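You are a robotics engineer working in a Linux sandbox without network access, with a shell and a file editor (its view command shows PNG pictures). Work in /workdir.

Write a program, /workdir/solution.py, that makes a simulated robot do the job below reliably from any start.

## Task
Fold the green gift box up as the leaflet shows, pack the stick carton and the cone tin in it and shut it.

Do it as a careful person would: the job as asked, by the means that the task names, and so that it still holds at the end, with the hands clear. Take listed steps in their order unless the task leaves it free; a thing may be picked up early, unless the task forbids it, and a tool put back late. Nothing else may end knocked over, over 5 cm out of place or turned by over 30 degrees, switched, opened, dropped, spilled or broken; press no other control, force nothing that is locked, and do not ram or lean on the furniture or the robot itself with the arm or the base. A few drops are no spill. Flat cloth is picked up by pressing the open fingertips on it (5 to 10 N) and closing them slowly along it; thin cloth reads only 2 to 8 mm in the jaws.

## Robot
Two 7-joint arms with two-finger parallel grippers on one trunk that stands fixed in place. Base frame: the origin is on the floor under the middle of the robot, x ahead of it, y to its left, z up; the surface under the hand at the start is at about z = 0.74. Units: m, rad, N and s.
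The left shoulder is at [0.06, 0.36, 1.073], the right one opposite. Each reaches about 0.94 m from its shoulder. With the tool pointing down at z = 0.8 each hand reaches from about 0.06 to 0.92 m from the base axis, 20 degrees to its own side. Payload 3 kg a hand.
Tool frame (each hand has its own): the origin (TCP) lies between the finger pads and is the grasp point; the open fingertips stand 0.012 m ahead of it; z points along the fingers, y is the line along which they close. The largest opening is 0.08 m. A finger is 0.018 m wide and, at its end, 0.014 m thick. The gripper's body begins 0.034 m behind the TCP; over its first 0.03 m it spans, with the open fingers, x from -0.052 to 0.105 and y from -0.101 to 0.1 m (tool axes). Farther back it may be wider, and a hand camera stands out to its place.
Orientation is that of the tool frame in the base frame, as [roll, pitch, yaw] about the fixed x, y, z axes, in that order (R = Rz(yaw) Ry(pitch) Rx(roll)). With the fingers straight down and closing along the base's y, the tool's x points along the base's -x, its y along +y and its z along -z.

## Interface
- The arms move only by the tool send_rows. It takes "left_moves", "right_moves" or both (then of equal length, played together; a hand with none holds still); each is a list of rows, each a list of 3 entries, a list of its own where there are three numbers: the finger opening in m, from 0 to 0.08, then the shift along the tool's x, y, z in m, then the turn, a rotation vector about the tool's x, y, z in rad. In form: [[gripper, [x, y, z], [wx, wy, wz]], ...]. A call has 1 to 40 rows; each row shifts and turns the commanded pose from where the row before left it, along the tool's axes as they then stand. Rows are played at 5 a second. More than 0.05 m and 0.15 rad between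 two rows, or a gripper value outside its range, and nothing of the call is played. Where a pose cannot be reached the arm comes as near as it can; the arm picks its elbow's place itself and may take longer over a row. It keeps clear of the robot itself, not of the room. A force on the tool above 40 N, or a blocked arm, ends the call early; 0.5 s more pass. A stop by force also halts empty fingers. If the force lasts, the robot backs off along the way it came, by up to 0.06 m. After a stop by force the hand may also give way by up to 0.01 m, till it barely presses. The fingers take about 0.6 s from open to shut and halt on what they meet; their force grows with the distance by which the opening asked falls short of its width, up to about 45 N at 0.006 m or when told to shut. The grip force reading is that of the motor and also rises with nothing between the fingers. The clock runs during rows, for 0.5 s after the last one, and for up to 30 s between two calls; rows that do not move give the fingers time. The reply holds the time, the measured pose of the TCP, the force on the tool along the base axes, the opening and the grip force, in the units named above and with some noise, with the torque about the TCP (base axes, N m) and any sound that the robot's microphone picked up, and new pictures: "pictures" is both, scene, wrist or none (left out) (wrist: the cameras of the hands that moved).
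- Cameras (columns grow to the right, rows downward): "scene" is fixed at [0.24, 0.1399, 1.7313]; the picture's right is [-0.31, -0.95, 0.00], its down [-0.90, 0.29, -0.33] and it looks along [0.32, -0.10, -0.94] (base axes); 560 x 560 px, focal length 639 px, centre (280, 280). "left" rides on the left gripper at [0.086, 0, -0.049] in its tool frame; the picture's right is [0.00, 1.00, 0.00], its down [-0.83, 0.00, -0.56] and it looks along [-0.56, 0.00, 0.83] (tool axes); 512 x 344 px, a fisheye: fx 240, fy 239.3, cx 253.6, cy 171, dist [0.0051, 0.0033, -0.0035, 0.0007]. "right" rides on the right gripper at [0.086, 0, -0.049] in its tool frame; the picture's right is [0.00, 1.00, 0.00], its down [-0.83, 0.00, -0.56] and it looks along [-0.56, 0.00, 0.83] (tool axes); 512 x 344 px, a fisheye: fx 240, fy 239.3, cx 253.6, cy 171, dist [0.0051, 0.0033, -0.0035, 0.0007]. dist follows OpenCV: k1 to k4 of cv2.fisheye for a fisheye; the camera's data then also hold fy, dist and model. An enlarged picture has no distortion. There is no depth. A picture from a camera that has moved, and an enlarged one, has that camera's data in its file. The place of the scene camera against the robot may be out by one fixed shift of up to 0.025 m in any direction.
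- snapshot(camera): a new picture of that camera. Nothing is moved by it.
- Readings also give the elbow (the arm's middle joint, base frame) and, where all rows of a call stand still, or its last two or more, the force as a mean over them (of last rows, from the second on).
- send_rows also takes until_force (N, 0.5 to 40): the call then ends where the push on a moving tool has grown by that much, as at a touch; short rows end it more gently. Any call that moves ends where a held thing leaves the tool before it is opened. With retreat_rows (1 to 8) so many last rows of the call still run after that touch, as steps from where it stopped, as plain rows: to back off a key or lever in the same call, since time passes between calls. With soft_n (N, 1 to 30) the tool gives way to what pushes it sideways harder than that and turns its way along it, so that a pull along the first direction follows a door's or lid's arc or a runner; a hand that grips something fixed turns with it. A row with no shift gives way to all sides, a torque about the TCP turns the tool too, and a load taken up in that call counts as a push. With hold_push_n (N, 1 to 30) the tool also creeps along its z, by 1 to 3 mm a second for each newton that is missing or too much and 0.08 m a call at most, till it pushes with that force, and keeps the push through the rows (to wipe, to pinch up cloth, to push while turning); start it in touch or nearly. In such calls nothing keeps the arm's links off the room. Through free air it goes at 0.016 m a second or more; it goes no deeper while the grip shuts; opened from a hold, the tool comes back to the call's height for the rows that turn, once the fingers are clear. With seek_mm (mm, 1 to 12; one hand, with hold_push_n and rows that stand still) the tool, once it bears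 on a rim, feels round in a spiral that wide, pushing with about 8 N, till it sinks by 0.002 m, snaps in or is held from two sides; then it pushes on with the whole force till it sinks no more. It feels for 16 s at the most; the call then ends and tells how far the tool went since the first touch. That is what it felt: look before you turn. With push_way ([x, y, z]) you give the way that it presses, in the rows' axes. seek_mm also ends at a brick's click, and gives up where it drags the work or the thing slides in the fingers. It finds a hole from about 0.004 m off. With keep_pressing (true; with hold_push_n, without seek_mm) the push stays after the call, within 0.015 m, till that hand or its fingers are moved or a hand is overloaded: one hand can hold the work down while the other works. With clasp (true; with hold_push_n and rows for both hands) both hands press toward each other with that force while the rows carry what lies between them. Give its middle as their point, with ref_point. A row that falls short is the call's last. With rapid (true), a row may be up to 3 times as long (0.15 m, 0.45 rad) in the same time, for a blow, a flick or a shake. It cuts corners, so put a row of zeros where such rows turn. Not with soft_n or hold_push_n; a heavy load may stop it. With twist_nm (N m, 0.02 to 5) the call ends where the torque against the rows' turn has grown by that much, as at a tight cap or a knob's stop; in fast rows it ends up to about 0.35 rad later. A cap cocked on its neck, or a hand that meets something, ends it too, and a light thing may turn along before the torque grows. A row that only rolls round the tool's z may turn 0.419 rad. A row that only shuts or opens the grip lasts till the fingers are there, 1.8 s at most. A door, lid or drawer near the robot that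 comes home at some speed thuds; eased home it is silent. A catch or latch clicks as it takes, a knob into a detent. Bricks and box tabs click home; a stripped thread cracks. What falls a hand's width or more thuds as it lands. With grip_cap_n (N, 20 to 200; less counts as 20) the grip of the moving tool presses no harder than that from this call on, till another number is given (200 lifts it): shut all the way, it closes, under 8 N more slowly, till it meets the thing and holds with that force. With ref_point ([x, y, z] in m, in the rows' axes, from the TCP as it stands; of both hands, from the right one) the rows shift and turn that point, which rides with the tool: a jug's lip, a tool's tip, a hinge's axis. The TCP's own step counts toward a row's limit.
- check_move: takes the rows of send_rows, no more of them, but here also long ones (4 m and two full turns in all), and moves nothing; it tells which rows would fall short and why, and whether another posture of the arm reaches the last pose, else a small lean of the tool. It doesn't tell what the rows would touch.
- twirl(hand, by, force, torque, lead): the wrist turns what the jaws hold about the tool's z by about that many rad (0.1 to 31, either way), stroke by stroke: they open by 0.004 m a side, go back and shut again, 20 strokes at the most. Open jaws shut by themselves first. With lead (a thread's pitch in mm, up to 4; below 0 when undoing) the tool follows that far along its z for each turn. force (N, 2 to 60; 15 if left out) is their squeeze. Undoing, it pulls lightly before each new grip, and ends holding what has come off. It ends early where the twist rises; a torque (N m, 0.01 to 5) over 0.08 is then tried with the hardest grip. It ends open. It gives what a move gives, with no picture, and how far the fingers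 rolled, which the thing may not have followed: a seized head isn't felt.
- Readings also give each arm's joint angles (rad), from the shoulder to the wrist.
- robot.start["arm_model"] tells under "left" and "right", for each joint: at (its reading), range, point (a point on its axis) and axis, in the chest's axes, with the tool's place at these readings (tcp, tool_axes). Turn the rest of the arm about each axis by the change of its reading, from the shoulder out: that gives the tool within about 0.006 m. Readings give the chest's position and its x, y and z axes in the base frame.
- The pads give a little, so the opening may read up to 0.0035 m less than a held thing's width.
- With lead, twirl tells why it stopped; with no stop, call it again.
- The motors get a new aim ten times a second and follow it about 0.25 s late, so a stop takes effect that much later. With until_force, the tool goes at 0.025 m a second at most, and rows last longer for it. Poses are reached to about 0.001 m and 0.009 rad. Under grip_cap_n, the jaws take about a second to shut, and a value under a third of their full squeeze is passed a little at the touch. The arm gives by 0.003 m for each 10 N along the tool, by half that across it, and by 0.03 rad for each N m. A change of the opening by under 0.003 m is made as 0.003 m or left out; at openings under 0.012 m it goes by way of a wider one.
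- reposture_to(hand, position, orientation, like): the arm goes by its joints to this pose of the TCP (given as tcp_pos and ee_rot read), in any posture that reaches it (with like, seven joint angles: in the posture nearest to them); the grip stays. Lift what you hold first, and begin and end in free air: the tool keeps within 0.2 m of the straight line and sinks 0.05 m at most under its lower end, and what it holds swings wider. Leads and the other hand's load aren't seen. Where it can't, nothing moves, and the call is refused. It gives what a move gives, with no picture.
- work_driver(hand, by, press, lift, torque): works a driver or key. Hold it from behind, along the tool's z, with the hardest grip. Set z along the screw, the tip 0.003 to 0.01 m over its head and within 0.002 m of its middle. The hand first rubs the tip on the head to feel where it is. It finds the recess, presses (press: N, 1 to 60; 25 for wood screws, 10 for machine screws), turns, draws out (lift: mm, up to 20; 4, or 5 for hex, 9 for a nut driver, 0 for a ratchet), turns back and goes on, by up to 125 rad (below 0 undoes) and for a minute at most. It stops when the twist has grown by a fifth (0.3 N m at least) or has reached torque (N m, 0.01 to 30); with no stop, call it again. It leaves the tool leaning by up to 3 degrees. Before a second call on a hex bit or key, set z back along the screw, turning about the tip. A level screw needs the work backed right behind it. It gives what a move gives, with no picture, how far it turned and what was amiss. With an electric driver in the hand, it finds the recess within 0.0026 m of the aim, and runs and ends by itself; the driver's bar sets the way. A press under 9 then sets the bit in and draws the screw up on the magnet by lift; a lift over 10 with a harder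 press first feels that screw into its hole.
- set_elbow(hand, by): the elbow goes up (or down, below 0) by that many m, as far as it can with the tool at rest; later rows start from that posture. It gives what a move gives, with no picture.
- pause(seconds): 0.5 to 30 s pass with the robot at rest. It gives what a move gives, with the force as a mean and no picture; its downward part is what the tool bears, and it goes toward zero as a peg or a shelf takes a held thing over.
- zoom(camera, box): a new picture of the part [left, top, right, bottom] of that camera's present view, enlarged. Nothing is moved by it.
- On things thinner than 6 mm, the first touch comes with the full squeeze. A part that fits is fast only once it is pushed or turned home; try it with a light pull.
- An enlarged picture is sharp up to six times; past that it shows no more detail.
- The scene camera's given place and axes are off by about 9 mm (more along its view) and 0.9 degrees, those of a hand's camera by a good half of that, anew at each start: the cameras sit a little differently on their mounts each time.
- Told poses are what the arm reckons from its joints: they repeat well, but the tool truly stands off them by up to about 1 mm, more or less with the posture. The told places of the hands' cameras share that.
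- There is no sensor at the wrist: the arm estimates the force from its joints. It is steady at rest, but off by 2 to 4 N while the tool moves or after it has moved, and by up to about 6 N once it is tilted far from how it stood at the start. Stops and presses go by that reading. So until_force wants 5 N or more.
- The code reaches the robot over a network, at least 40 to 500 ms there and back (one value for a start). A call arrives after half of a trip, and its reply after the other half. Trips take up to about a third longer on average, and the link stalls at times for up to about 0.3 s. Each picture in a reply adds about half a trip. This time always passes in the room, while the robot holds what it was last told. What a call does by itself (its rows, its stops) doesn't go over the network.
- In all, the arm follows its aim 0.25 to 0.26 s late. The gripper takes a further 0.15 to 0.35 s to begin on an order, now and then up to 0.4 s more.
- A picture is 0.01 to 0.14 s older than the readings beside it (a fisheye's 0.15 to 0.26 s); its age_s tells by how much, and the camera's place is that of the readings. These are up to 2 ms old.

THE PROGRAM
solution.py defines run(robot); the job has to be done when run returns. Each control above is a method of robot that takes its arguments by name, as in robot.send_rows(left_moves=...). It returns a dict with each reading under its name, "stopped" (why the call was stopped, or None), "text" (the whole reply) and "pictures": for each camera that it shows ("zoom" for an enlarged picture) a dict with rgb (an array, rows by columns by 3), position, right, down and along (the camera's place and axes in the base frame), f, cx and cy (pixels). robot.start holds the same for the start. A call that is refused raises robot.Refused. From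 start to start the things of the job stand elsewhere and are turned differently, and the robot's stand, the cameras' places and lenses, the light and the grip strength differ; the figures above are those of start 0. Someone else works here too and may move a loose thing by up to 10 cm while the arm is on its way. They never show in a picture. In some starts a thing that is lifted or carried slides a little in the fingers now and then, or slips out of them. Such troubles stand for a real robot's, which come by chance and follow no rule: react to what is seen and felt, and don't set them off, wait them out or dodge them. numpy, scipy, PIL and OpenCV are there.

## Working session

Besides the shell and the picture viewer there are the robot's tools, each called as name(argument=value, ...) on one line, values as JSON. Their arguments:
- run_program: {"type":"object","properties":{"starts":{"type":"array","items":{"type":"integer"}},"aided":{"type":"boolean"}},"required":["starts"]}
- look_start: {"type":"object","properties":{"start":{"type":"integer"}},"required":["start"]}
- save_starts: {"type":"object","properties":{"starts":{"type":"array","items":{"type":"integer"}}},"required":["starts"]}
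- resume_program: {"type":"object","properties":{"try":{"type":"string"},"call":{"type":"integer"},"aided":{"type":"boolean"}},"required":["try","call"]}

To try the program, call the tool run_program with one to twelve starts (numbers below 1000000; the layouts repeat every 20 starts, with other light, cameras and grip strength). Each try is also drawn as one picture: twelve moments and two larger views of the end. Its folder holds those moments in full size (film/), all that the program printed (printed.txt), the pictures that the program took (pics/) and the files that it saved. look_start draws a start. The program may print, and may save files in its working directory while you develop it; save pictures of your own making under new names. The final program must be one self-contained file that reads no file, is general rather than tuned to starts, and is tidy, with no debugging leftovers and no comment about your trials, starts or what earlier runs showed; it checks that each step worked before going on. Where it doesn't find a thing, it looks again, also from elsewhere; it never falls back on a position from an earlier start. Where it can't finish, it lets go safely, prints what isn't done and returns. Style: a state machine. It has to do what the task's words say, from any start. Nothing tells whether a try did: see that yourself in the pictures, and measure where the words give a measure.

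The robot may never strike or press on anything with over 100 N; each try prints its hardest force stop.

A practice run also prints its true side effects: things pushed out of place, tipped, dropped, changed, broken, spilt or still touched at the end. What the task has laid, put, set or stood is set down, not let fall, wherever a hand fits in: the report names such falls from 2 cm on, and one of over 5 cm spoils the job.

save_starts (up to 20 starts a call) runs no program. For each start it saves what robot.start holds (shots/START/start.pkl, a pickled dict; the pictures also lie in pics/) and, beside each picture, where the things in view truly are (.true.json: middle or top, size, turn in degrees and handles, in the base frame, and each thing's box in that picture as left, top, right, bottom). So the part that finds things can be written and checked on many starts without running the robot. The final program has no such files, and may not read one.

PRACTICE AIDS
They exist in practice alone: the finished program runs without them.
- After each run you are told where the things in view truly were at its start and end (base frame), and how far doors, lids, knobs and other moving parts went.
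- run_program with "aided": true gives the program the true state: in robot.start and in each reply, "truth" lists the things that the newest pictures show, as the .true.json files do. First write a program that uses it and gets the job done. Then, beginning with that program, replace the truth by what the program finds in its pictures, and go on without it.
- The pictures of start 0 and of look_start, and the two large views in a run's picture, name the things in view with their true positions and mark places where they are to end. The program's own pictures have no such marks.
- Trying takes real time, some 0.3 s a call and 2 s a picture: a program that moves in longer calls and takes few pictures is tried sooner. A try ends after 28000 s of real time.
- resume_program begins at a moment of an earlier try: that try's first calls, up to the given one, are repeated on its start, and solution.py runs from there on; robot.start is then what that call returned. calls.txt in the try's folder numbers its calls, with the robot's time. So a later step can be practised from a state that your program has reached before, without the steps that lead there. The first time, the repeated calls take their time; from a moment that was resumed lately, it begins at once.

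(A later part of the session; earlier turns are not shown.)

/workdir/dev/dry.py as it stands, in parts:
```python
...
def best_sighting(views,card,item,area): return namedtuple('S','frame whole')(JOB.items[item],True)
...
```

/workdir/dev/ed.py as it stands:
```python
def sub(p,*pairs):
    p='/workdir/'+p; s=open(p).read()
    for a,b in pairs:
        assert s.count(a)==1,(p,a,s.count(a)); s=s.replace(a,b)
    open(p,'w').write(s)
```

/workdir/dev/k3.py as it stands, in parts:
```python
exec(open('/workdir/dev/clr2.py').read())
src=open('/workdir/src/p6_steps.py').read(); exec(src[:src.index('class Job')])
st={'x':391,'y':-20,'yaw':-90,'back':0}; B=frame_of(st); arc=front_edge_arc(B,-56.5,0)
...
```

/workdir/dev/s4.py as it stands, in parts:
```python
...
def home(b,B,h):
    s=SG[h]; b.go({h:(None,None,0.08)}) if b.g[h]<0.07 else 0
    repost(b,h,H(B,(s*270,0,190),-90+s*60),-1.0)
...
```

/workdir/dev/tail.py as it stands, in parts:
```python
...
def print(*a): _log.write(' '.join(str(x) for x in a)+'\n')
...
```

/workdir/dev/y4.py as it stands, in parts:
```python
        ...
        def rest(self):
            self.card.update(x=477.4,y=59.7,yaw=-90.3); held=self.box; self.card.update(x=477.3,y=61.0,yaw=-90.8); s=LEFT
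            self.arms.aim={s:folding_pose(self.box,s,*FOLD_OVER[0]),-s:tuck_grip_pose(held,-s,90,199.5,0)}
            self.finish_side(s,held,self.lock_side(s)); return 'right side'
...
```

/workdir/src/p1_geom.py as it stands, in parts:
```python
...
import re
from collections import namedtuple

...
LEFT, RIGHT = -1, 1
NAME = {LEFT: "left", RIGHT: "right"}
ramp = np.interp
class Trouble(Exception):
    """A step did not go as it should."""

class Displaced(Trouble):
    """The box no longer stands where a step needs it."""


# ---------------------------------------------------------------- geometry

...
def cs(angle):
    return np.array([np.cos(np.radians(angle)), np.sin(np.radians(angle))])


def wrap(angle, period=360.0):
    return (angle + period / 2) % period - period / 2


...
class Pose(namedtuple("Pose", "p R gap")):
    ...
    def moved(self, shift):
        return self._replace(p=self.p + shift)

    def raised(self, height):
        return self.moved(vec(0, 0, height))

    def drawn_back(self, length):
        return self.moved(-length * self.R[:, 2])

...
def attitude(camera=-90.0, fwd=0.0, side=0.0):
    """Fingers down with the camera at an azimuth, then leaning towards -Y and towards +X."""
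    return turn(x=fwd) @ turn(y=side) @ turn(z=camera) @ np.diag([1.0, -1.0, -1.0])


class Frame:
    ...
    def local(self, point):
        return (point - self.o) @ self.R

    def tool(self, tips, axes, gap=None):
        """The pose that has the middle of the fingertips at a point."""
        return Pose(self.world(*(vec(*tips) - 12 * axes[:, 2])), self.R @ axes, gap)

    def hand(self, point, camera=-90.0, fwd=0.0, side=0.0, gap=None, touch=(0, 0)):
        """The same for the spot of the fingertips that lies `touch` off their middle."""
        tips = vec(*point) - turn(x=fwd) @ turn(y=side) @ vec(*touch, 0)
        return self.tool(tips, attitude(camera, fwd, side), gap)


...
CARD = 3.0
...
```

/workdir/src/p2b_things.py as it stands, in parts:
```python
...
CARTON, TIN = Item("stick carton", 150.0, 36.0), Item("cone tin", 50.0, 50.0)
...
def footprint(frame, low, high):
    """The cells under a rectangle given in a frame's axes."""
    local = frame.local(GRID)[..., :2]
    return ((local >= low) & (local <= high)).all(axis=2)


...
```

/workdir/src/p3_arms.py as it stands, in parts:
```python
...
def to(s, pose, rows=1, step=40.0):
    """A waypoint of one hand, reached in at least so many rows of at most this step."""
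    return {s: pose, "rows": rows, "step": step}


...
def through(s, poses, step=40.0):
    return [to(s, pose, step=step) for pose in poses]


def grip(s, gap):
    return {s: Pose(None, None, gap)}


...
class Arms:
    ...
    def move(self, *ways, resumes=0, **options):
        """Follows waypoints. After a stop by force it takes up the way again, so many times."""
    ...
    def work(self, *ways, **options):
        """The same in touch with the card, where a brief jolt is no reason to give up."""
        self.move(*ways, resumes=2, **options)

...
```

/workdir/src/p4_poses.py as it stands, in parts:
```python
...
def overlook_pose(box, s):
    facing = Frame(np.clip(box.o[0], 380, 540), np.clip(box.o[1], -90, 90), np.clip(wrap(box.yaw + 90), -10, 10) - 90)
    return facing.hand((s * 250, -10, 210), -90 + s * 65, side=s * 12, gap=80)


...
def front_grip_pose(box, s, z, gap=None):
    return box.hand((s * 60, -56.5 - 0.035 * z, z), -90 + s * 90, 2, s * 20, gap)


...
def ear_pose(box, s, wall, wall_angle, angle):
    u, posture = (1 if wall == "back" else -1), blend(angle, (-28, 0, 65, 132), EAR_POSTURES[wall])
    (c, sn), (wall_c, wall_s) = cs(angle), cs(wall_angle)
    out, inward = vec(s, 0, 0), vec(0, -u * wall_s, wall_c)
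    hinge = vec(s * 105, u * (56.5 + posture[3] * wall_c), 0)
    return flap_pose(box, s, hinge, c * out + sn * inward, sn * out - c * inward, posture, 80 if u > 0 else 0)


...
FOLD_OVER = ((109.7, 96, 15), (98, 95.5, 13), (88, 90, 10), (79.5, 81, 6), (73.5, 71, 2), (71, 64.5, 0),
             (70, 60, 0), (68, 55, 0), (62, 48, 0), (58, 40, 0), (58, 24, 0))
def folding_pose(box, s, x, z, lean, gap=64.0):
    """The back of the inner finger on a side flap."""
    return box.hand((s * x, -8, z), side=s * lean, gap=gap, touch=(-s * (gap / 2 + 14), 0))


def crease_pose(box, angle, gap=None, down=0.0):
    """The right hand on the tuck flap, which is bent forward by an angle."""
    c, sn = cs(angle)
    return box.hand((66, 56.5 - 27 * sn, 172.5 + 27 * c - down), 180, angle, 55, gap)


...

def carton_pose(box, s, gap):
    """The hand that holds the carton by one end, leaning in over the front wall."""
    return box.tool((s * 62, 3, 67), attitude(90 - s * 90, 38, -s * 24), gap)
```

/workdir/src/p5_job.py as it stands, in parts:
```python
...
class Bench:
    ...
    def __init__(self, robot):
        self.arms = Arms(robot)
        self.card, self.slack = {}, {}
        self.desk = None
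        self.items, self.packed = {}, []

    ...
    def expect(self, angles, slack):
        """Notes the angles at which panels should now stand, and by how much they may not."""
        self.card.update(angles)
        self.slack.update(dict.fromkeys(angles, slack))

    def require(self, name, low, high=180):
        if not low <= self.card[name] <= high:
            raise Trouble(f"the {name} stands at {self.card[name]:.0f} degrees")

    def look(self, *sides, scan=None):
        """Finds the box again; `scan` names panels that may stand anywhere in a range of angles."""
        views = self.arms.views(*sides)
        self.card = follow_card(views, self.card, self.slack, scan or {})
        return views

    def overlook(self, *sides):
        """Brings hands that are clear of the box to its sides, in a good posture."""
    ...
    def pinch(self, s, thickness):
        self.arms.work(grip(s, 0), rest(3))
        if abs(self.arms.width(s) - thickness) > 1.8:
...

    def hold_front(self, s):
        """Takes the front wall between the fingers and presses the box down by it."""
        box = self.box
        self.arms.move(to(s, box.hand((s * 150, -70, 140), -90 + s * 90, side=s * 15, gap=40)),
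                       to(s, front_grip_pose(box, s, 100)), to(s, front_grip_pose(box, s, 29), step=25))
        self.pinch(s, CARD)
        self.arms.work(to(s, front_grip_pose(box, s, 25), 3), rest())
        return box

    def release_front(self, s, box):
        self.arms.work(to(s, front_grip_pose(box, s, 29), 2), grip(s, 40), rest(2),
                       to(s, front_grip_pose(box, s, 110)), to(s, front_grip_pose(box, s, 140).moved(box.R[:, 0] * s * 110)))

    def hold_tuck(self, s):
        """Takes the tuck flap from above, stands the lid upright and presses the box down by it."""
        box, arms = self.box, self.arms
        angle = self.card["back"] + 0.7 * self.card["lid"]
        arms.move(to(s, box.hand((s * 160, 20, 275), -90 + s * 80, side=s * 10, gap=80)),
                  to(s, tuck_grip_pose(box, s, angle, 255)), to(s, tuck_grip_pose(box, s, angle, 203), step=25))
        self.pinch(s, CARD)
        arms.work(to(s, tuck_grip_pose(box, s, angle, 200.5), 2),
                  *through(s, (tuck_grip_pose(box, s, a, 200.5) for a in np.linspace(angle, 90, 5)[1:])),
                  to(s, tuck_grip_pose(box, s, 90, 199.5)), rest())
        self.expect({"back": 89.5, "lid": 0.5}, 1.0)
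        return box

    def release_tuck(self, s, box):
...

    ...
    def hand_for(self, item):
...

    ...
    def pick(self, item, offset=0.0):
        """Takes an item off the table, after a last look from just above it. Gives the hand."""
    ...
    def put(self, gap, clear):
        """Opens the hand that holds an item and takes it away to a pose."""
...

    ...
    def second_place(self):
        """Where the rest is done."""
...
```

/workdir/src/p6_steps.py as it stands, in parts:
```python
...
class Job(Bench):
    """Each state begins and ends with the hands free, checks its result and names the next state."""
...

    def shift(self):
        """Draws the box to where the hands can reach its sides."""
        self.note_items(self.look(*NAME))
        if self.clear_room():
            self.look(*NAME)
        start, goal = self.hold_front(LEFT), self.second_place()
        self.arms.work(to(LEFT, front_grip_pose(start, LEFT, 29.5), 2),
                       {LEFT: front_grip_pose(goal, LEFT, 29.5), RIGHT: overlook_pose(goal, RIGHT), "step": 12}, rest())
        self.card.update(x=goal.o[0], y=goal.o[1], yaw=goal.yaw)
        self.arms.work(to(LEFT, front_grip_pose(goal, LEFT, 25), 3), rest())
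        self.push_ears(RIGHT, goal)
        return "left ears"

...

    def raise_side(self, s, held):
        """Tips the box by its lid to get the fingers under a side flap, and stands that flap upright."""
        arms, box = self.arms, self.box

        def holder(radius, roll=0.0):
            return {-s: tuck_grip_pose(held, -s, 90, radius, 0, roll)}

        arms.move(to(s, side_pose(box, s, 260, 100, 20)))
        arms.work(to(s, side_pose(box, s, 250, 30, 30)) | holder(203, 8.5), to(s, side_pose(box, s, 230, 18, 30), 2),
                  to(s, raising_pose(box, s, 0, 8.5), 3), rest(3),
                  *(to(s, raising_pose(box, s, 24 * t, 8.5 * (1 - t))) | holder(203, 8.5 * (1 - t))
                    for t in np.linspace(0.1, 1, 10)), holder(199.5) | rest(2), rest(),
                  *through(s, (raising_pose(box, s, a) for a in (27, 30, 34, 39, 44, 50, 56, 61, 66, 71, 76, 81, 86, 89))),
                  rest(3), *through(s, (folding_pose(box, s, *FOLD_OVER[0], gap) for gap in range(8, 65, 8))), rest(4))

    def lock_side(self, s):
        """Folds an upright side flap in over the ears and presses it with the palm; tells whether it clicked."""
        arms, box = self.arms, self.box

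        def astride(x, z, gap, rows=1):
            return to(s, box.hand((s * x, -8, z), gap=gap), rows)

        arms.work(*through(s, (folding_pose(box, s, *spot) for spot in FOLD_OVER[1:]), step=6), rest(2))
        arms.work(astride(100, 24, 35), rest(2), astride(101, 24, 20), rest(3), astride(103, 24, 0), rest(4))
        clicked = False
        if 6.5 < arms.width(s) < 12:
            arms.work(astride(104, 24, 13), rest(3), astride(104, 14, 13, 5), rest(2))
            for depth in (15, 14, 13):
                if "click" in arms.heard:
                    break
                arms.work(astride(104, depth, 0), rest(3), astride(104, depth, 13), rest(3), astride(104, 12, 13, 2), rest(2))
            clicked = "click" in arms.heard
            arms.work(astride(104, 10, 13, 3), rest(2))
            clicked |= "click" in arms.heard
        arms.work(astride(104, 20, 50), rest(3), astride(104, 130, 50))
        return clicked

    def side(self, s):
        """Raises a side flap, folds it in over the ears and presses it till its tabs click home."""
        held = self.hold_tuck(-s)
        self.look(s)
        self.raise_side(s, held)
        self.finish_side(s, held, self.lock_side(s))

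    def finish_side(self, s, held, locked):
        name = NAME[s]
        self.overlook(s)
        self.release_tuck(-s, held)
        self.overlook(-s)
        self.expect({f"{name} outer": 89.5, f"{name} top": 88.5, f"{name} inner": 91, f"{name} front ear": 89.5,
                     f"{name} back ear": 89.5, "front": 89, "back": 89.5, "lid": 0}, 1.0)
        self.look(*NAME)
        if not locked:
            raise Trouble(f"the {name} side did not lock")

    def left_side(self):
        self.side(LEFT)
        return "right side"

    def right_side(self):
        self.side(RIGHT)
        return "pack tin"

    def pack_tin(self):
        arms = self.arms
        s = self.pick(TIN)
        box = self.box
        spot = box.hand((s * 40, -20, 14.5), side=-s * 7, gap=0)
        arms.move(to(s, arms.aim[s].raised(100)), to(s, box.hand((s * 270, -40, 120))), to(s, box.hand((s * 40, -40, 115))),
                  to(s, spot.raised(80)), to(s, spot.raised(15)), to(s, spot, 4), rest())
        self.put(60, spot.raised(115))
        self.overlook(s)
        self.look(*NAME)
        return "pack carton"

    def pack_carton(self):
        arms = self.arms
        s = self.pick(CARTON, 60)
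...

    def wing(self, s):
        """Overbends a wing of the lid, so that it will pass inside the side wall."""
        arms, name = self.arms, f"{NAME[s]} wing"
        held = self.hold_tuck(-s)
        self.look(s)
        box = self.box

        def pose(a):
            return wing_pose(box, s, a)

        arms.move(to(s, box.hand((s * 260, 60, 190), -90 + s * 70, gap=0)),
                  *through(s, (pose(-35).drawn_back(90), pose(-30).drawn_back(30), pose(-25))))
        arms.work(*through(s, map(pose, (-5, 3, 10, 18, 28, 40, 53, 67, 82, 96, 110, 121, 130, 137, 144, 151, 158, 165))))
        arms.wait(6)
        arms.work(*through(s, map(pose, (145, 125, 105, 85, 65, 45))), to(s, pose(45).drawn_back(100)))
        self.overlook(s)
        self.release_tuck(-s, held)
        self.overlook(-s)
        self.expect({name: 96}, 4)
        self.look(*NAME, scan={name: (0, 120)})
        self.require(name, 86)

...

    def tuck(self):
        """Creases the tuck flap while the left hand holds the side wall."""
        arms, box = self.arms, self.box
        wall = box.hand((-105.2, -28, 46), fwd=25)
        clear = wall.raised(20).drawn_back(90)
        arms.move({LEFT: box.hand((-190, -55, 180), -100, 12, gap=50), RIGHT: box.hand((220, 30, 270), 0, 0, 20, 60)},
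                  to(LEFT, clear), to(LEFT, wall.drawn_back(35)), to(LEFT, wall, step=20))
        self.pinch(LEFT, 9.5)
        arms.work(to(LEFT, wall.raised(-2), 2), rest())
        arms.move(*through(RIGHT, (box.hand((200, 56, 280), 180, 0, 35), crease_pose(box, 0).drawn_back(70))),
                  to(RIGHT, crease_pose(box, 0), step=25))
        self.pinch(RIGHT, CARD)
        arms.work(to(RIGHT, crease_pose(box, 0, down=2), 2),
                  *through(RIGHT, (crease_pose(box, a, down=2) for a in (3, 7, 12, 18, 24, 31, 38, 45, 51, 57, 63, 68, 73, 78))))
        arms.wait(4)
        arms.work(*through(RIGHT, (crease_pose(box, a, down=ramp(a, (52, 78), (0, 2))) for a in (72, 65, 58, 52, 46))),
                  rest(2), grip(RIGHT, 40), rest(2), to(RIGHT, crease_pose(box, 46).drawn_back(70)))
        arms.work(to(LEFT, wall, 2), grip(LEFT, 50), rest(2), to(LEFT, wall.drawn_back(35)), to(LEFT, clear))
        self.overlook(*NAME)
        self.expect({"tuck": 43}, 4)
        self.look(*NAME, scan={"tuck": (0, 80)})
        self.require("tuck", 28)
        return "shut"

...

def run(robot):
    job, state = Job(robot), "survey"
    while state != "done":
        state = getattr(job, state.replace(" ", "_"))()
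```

```bash
cd /workdir; cat > /tmp/e.py <<'EOF'
exec(open('dev/ed.py').read())
sub('src/p1_geom.py',('''class Displaced(Trouble):
    """The box no longer stands where a step needs it."""


''',''))
sub('src/p4_poses.py',('box.tool((s * 62, 3, 67)','box.tool((s * 46, 3, 67)'),
('''def carton_pose(''','''def dragging_pose(box, s, spot, z):
    """Shut fingertips on top of an item in the box."""
    return box.hand((*spot[:2], z), -90, 18, s * 8, gap=0, touch=(s * 14, -9))


def carton_pose('''))
sub('src/p5_job.py',('self.items, self.packed = {}, []','self.items = {}\n        self.tries = Counter()'),
('''    def look(self, *sides''','''    def stands_at(self, goal, margin):
        return np.linalg.norm(self.box.o - goal.o) < margin and abs(wrap(self.box.yaw - goal.yaw)) < margin / 3

    def look(self, *sides'''),
('''    def hold_front(self, s):
        """Takes the front wall between the fingers and presses the box down by it."""
        box = self.box
''','''    def hold_front(self, s):
        """Takes the front wall, draws the box to where the hands can reach its sides and presses it down."""
        box, goal = self.box, self.second_place()
'''),
('''        self.pinch(s, CARD)
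        self.arms.work(to(s, front_grip_pose(box, s, 25), 3), rest())
''','''        self.pinch(s, CARD)
        if not self.stands_at(goal, 12):
            self.arms.work(to(s, front_grip_pose(box, s, 29.5), 2),
                           {s: front_grip_pose(goal, s, 29.5), -s: overlook_pose(goal, -s), "step": 12}, rest())
            self.card.update(x=goal.o[0], y=goal.o[1], yaw=goal.yaw)
            box = goal
        self.arms.work(to(s, front_grip_pose(box, s, 25), 3), rest())
'''),
('''        angle = self.card["back"] + 0.7 * self.card["lid"]''','''        angle = self.card["back"] + 0.7 * self.card["lid"]'''))
sub('src/p1_geom.py',('from collections import namedtuple','from collections import Counter, namedtuple'))
src=open('src/p6_steps.py').read()
def cut(a,b,new):
    global src
    i=src.index(a); j=src.index(b,i) if b else len(src); src=src[:i]+new+src[j:]
cut('    def shift(self):','    def raise_side','''    def ears(self, s):
        """Folds both ears on one side in while the other hand holds the box."""
        arms = self.arms
        self.make_room()
        held = self.hold_front(-s)
        self.look(s)
        for wall in ("back", "front"):
            name, box, angle = f"{NAME[s]} {wall} ear", self.box, min(self.card[wall] + 2, 90)
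            if self.card[name] > 60:
                continue

            def pose(a):
                return ear_pose(box, s, wall, angle, a)

            if wall == "back":
                arms.move(to(s, box.hand((s * 260, 110, 130), -90 + s * 90, -6, s * 20, 80)))
            first = 1.3 * min(self.card[name], 0) - 9
            arms.move(*through(s, (pose(first - 7).drawn_back(110), pose(first - 2).drawn_back(30), pose(first))))
            last, stays = ((130, 135, 138), 72) if wall == "back" else ((131, 139, 146, 150, 152), 82)
            angles = (*np.arange(first + 12, 24, 8), 28, 40, 53, 67, 82, 96, 110, 121, *last)
            arms.work(*through(s, map(pose, angles)), rest(14),
                      *through(s, map(pose, (130, 112, 94, 75, 55, 40))), to(s, pose(40).drawn_back(100)))
            self.expect({name: stays}, 4)
        self.overlook(s)
        self.release_front(-s, held)
        self.overlook(-s)
        self.look(*NAME, scan=folds_of("ears", s))
        for name in folds_of("ears", s):
            self.require(name, 50)
        return ("ears", LEFT) if s == RIGHT else ("side", LEFT)

''')
cut('    def side(self, s):','    def wing(self, s)','''    def side(self, s):
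        """Raises a side flap, folds it in over the ears and presses it till its tabs click home."""
        name = NAME[s]
        held = self.hold_tuck(-s)
        self.look(s)
        if self.card.get(f"{name} outer", 0) < 25:
            self.raise_side(s, held)
            self.fold_side(s)
        else:
            self.gather_side(s)
        locked = self.lock_side(s)
        self.overlook(s)
        self.release_tuck(-s, held)
        self.overlook(-s)
        if not locked:
            raise Trouble(f"the {name} side did not lock")
        self.expect({f"{name} outer": 89.5, f"{name} top": 88.5, f"{name} inner": 91, f"{name} front ear": 89.5,
                     f"{name} back ear": 89.5, "front": 89, "back": 89.5, "lid": 0}, 1.0)
        self.look(*NAME)
        return ("side", RIGHT) if s == LEFT else ("pack_tin",)

    def pack_tin(self):
        """Sets the tin down in a front corner, out of the carton's way."""
        arms = self.arms
        corner = -self.hand_for(CARTON) if CARTON in self.items else RIGHT
        s = self.pick(TIN)
        box = self.box
        spot = box.hand((corner * 42, -19, 14.5), side=-corner * 7, gap=0)
        arms.move(to(s, arms.aim[s].raised(100)), to(s, box.hand((s * 270, -40, 120))),
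                  to(s, box.hand((corner * 42, -40, 115))), to(s, spot.raised(80)), to(s, spot.raised(15)),
                  to(s, spot, 4), rest())
        self.put(60, spot.raised(115))
        self.overlook(s)
        self.look(*NAME)
        return ("pack_carton",) if CARTON in self.items else ("inspect",)

    def pack_carton(self):
        """Rests the carton's far end on the base and lets the other end down."""
        arms = self.arms
        s = self.pick(CARTON, 60)
        box = self.box
        spot = carton_pose(box, s, 0)
        above = spot.moved(box.R @ (0, -20, 110))
        arms.move(to(s, arms.aim[s].raised(140)), to(s, box.tool((s * 200, -60, 200), attitude(90 - s * 90, 10))),
                  to(s, above), to(s, spot.raised(30)), to(s, spot, 6), rest())
        self.put(44, above)
        self.overlook(s)
        self.look(*NAME)
        return ("inspect",)

    def inspect(self):
        """Looks into the box: both items must lie in it, clear of where the lid's flaps come down."""
        arms, views = self.arms, []
        for s in NAME:
            arms.move(to(s, self.box.hand((s * 150, -40, 240), -90 + s * 90, gap=80)),
                      to(s, self.box.hand((-s * 50, -30, 240), -90 + s * 90, side=-s * 10)))
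            views += self.look(s)
            inside = footprint(self.box, (-105, -58), (105, 58))
            seen = {item: best_sighting(views, self.card, item, inside, CARD) for item in (TIN, CARTON)}
            arms.move(to(s, self.box.hand((s * 150, -40, 240), -90 + s * 90)))
            self.overlook(s)
            if all(sighting and sighting.whole for sighting in seen.values()):
                break
        for item, state in ((TIN, "pack_tin"), (CARTON, "pack_carton")):
            if not seen[item]:
                return (state,)
            self.items.pop(item, None)
        if self.tries["inspect",] < 4 and any(self.straighten(item, seen[item].frame) for item in seen):
            return ("inspect",)
        return "wing", RIGHT

    def straighten(self, item, lying):
        """Drags an item by its top if it lies too near the front or a side; tells whether it did."""
        box, way = self.box, cs(wrap(lying.yaw - self.box.yaw, 180))
        middle = box.local(lying.o)[:2]
        half = abs(way) * (item.length - item.width) / 2 + item.width / 2
        if item is CARTON:
            half = (abs(way) * item.length + abs(way[::-1]) * item.width) / 2
        if abs(middle[0]) + half[0] < 87 and middle[1] - half[1] > -49:
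            return False
        shift = middle.clip(half - (80, 43), (80, 55) - half) - middle
        s = LEFT if middle[0] < 0 else RIGHT
        spot = middle + s * way * (item.length - item.width) / 3
        self.arms.move(to(s, box.hand((s * 200, -40, 150), gap=0)), to(s, dragging_pose(box, s, spot, 120)),
                       to(s, dragging_pose(box, s, spot, 28)))
        self.arms.work(to(s, dragging_pose(box, s, spot, 19.5), 4), rest(),
                       to(s, dragging_pose(box, s, spot + shift, 19.5), step=3), rest(),
                       to(s, dragging_pose(box, s, spot + shift, 25), 2), to(s, dragging_pose(box, s, spot, 120)))
        self.overlook(s)
        return True

''')
cut('        self.look(*NAME, scan={name: (0, 120)})','    def tuck(self)','''        self.look(*NAME, scan=folds_of("wing", s))
        self.require(name, 85)
        return ("wing", LEFT) if s == RIGHT else ("tuck",)

''')
cut('    def lock_side(self, s):','        clicked = False','''    def fold_side(self, s):
        """Folds an upright side flap in over the ears with the back of one finger."""
        self.arms.work(*through(s, (folding_pose(self.box, s, *spot) for spot in FOLD_OVER[1:]), step=6), rest(2))

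    def gather_side(self, s):
        """Takes a side flap that has sprung half open between the fingers again."""
        box, outer = self.box, self.card[f"{NAME[s]} outer"]
        poses = [gathering_pose(box, s, a, ramp(a, (40, 89), (46, 32)), 76) for a in np.linspace(outer - 12, 89, 10)]
        self.arms.move(to(s, poses[0].drawn_back(110)), to(s, poses[0].drawn_back(40)))
        self.arms.work(to(s, poses[0], step=15), *through(s, poses[1:]), grip(s, 46), rest(3),
                       *through(s, (gathering_pose(box, s, 89, lean, 46) for lean in (32, 24, 16, 8, 0))),
                       to(s, box.hand((s * 90, -8, 24), gap=46), step=5))

    def lock_side(self, s):
        """Pinches the two walls together and presses their top with the palm; tells whether the tabs clicked."""
        arms, box = self.arms, self.box

        def astride(x, z, gap, rows=1):
            return to(s, box.hand((s * x, -8, z), gap=gap), rows)

        arms.work(astride(100, 24, 35), rest(2), astride(101, 24, 20), rest(3), astride(103, 24, 0), rest(4))
''')
cut('def run(robot):',None,'''def run(robot):
    job, state = Job(robot), ("survey",)
    while state != DONE:
        job.tries[state] += 1
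        try:
            if job.tries[state] > TRIES.get(state[0], 3):
                break
            state = getattr(job, state[0])(*state[1:])
        except (Trouble, robot.Refused) as trouble:
            print(f"{state[0]}: {trouble}")
            state = job.recover(state)
    job.withdraw()
    if state != DONE:
        print("Not done:", ", ".join(LEFT_TO_DO[key] for key in list(LEFT_TO_DO)[list(LEFT_TO_DO).index(state[0]):]))
''')
open('src/p6_steps.py','w').write(src)
sub('src/p4_poses.py',('''def crease_pose(''','''def gathering_pose(box, s, angle, lean, gap):
    """The outer fingertip on a side's outer wall, which stands at an angle."""
    x, z = (108.2, 1.5) + 45 * cs(angle) + 1.5 * cs(angle - 90)
    return box.hand((s * x, -8, z), side=s * lean, gap=gap, touch=(s * gap / 2, 0))


def crease_pose('''))
EOF
python3 /tmp/e.py; grep -n "Displaced\|return \"" src/*.py; sed -n '/^def scan_fold/,/^def follow/p' src/p2_vision.py | head -30; sed -n '/^def search_card/,/^def [a-r]/p' src/p2_vision.py
```

```text
src/p6_steps.py:34:        return "clear"
src/p6_steps.py:63:        return "align"
src/p6_steps.py:85:            return "clear"
src/p6_steps.py:97:        return "crease" if off[0] < 15 and off[1] < 10 and abs(wrap(self.box.yaw - goal.yaw)) < 4 else "clear"
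src/p6_steps.py:119:            raise Displaced
src/p6_steps.py:148:        return "front"
src/p6_steps.py:181:        return "back"
src/p6_steps.py:195:            raise Displaced
src/p6_steps.py:230:        return "shift"
src/p6_steps.py:381:        return "wing", RIGHT
src/p6_steps.py:448:        return "shut"
src/p6_steps.py:472:        return "done"
def scan_fold(views, state, name, low, high):
    """The angle within a range at which a panel's edges are borne out best."""
    carried = [name]
    for other, panel in PANELS.items():
        if panel.parent in carried or name == "pitch":
            carried.append(other)

    def score(angle):
        hits, count = support(views, {**state, name: angle}, carried)
        return hits - 0.4 * count

    return float(max(np.arange(low, high + 1, 3.0 if len(carried) == 1 else 2.0), key=score))


def follow_card(views, state, slack, scan):
def search_card(views, state, span, yaw_span):
    """The place within reach of the state's at which the card covers the most green."""
    shape = place(arrange({**state, "x": 0, "y": 0, "yaw": 0}), FACE_PANEL, np.c_[FACE_XY, 0 * FACE_PANEL + 1.5])
    evidence = [cv2.blur(view.evidence(state), (5, 5)) for view in views]
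    step, yaw_step = span / 14, min(7.5, yaw_span / 3)
    for count, yaw_count in ((14, round(yaw_span / yaw_step)), (4, 3), (4, 3)):
        spots = step * np.mgrid[-count:count + 1, -count:count + 1, 0:1].reshape(3, -1).T
        spots += (state["x"], state["y"], 0)
        yaws = state["yaw"] + yaw_step * np.arange(-yaw_count, yaw_count + 1)
        scores = [sum(view.sample(image, view.project(state, spots[:, None] + shape @ turn(z=yaw).T)).sum(axis=1)
                      for view, image in zip(views, evidence)) for yaw in yaws]
        i, j = np.unravel_index(np.argmax(scores), np.shape(scores))
        state = {**state, "x": spots[j, 0], "y": spots[j, 1], "yaw": wrap(yaws[i])}
        step, yaw_step = step / 3, yaw_step / 2.5
    return state


def scan_fold(views, state, name, low, high):
    """The angle within a range at which a panel's edges are borne out best."""
    carried = [name]
    for other, panel in PANELS.items():
        if panel.parent in carried or name == "pitch":
            carried.append(other)

    def score(angle):
        hits, count = support(views, {**state, name: angle}, carried)
        return hits - 0.4 * count

    return float(max(np.arange(low, high + 1, 3.0 if len(carried) == 1 else 2.0), key=score))


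def follow_card(views, state, slack, scan):
```

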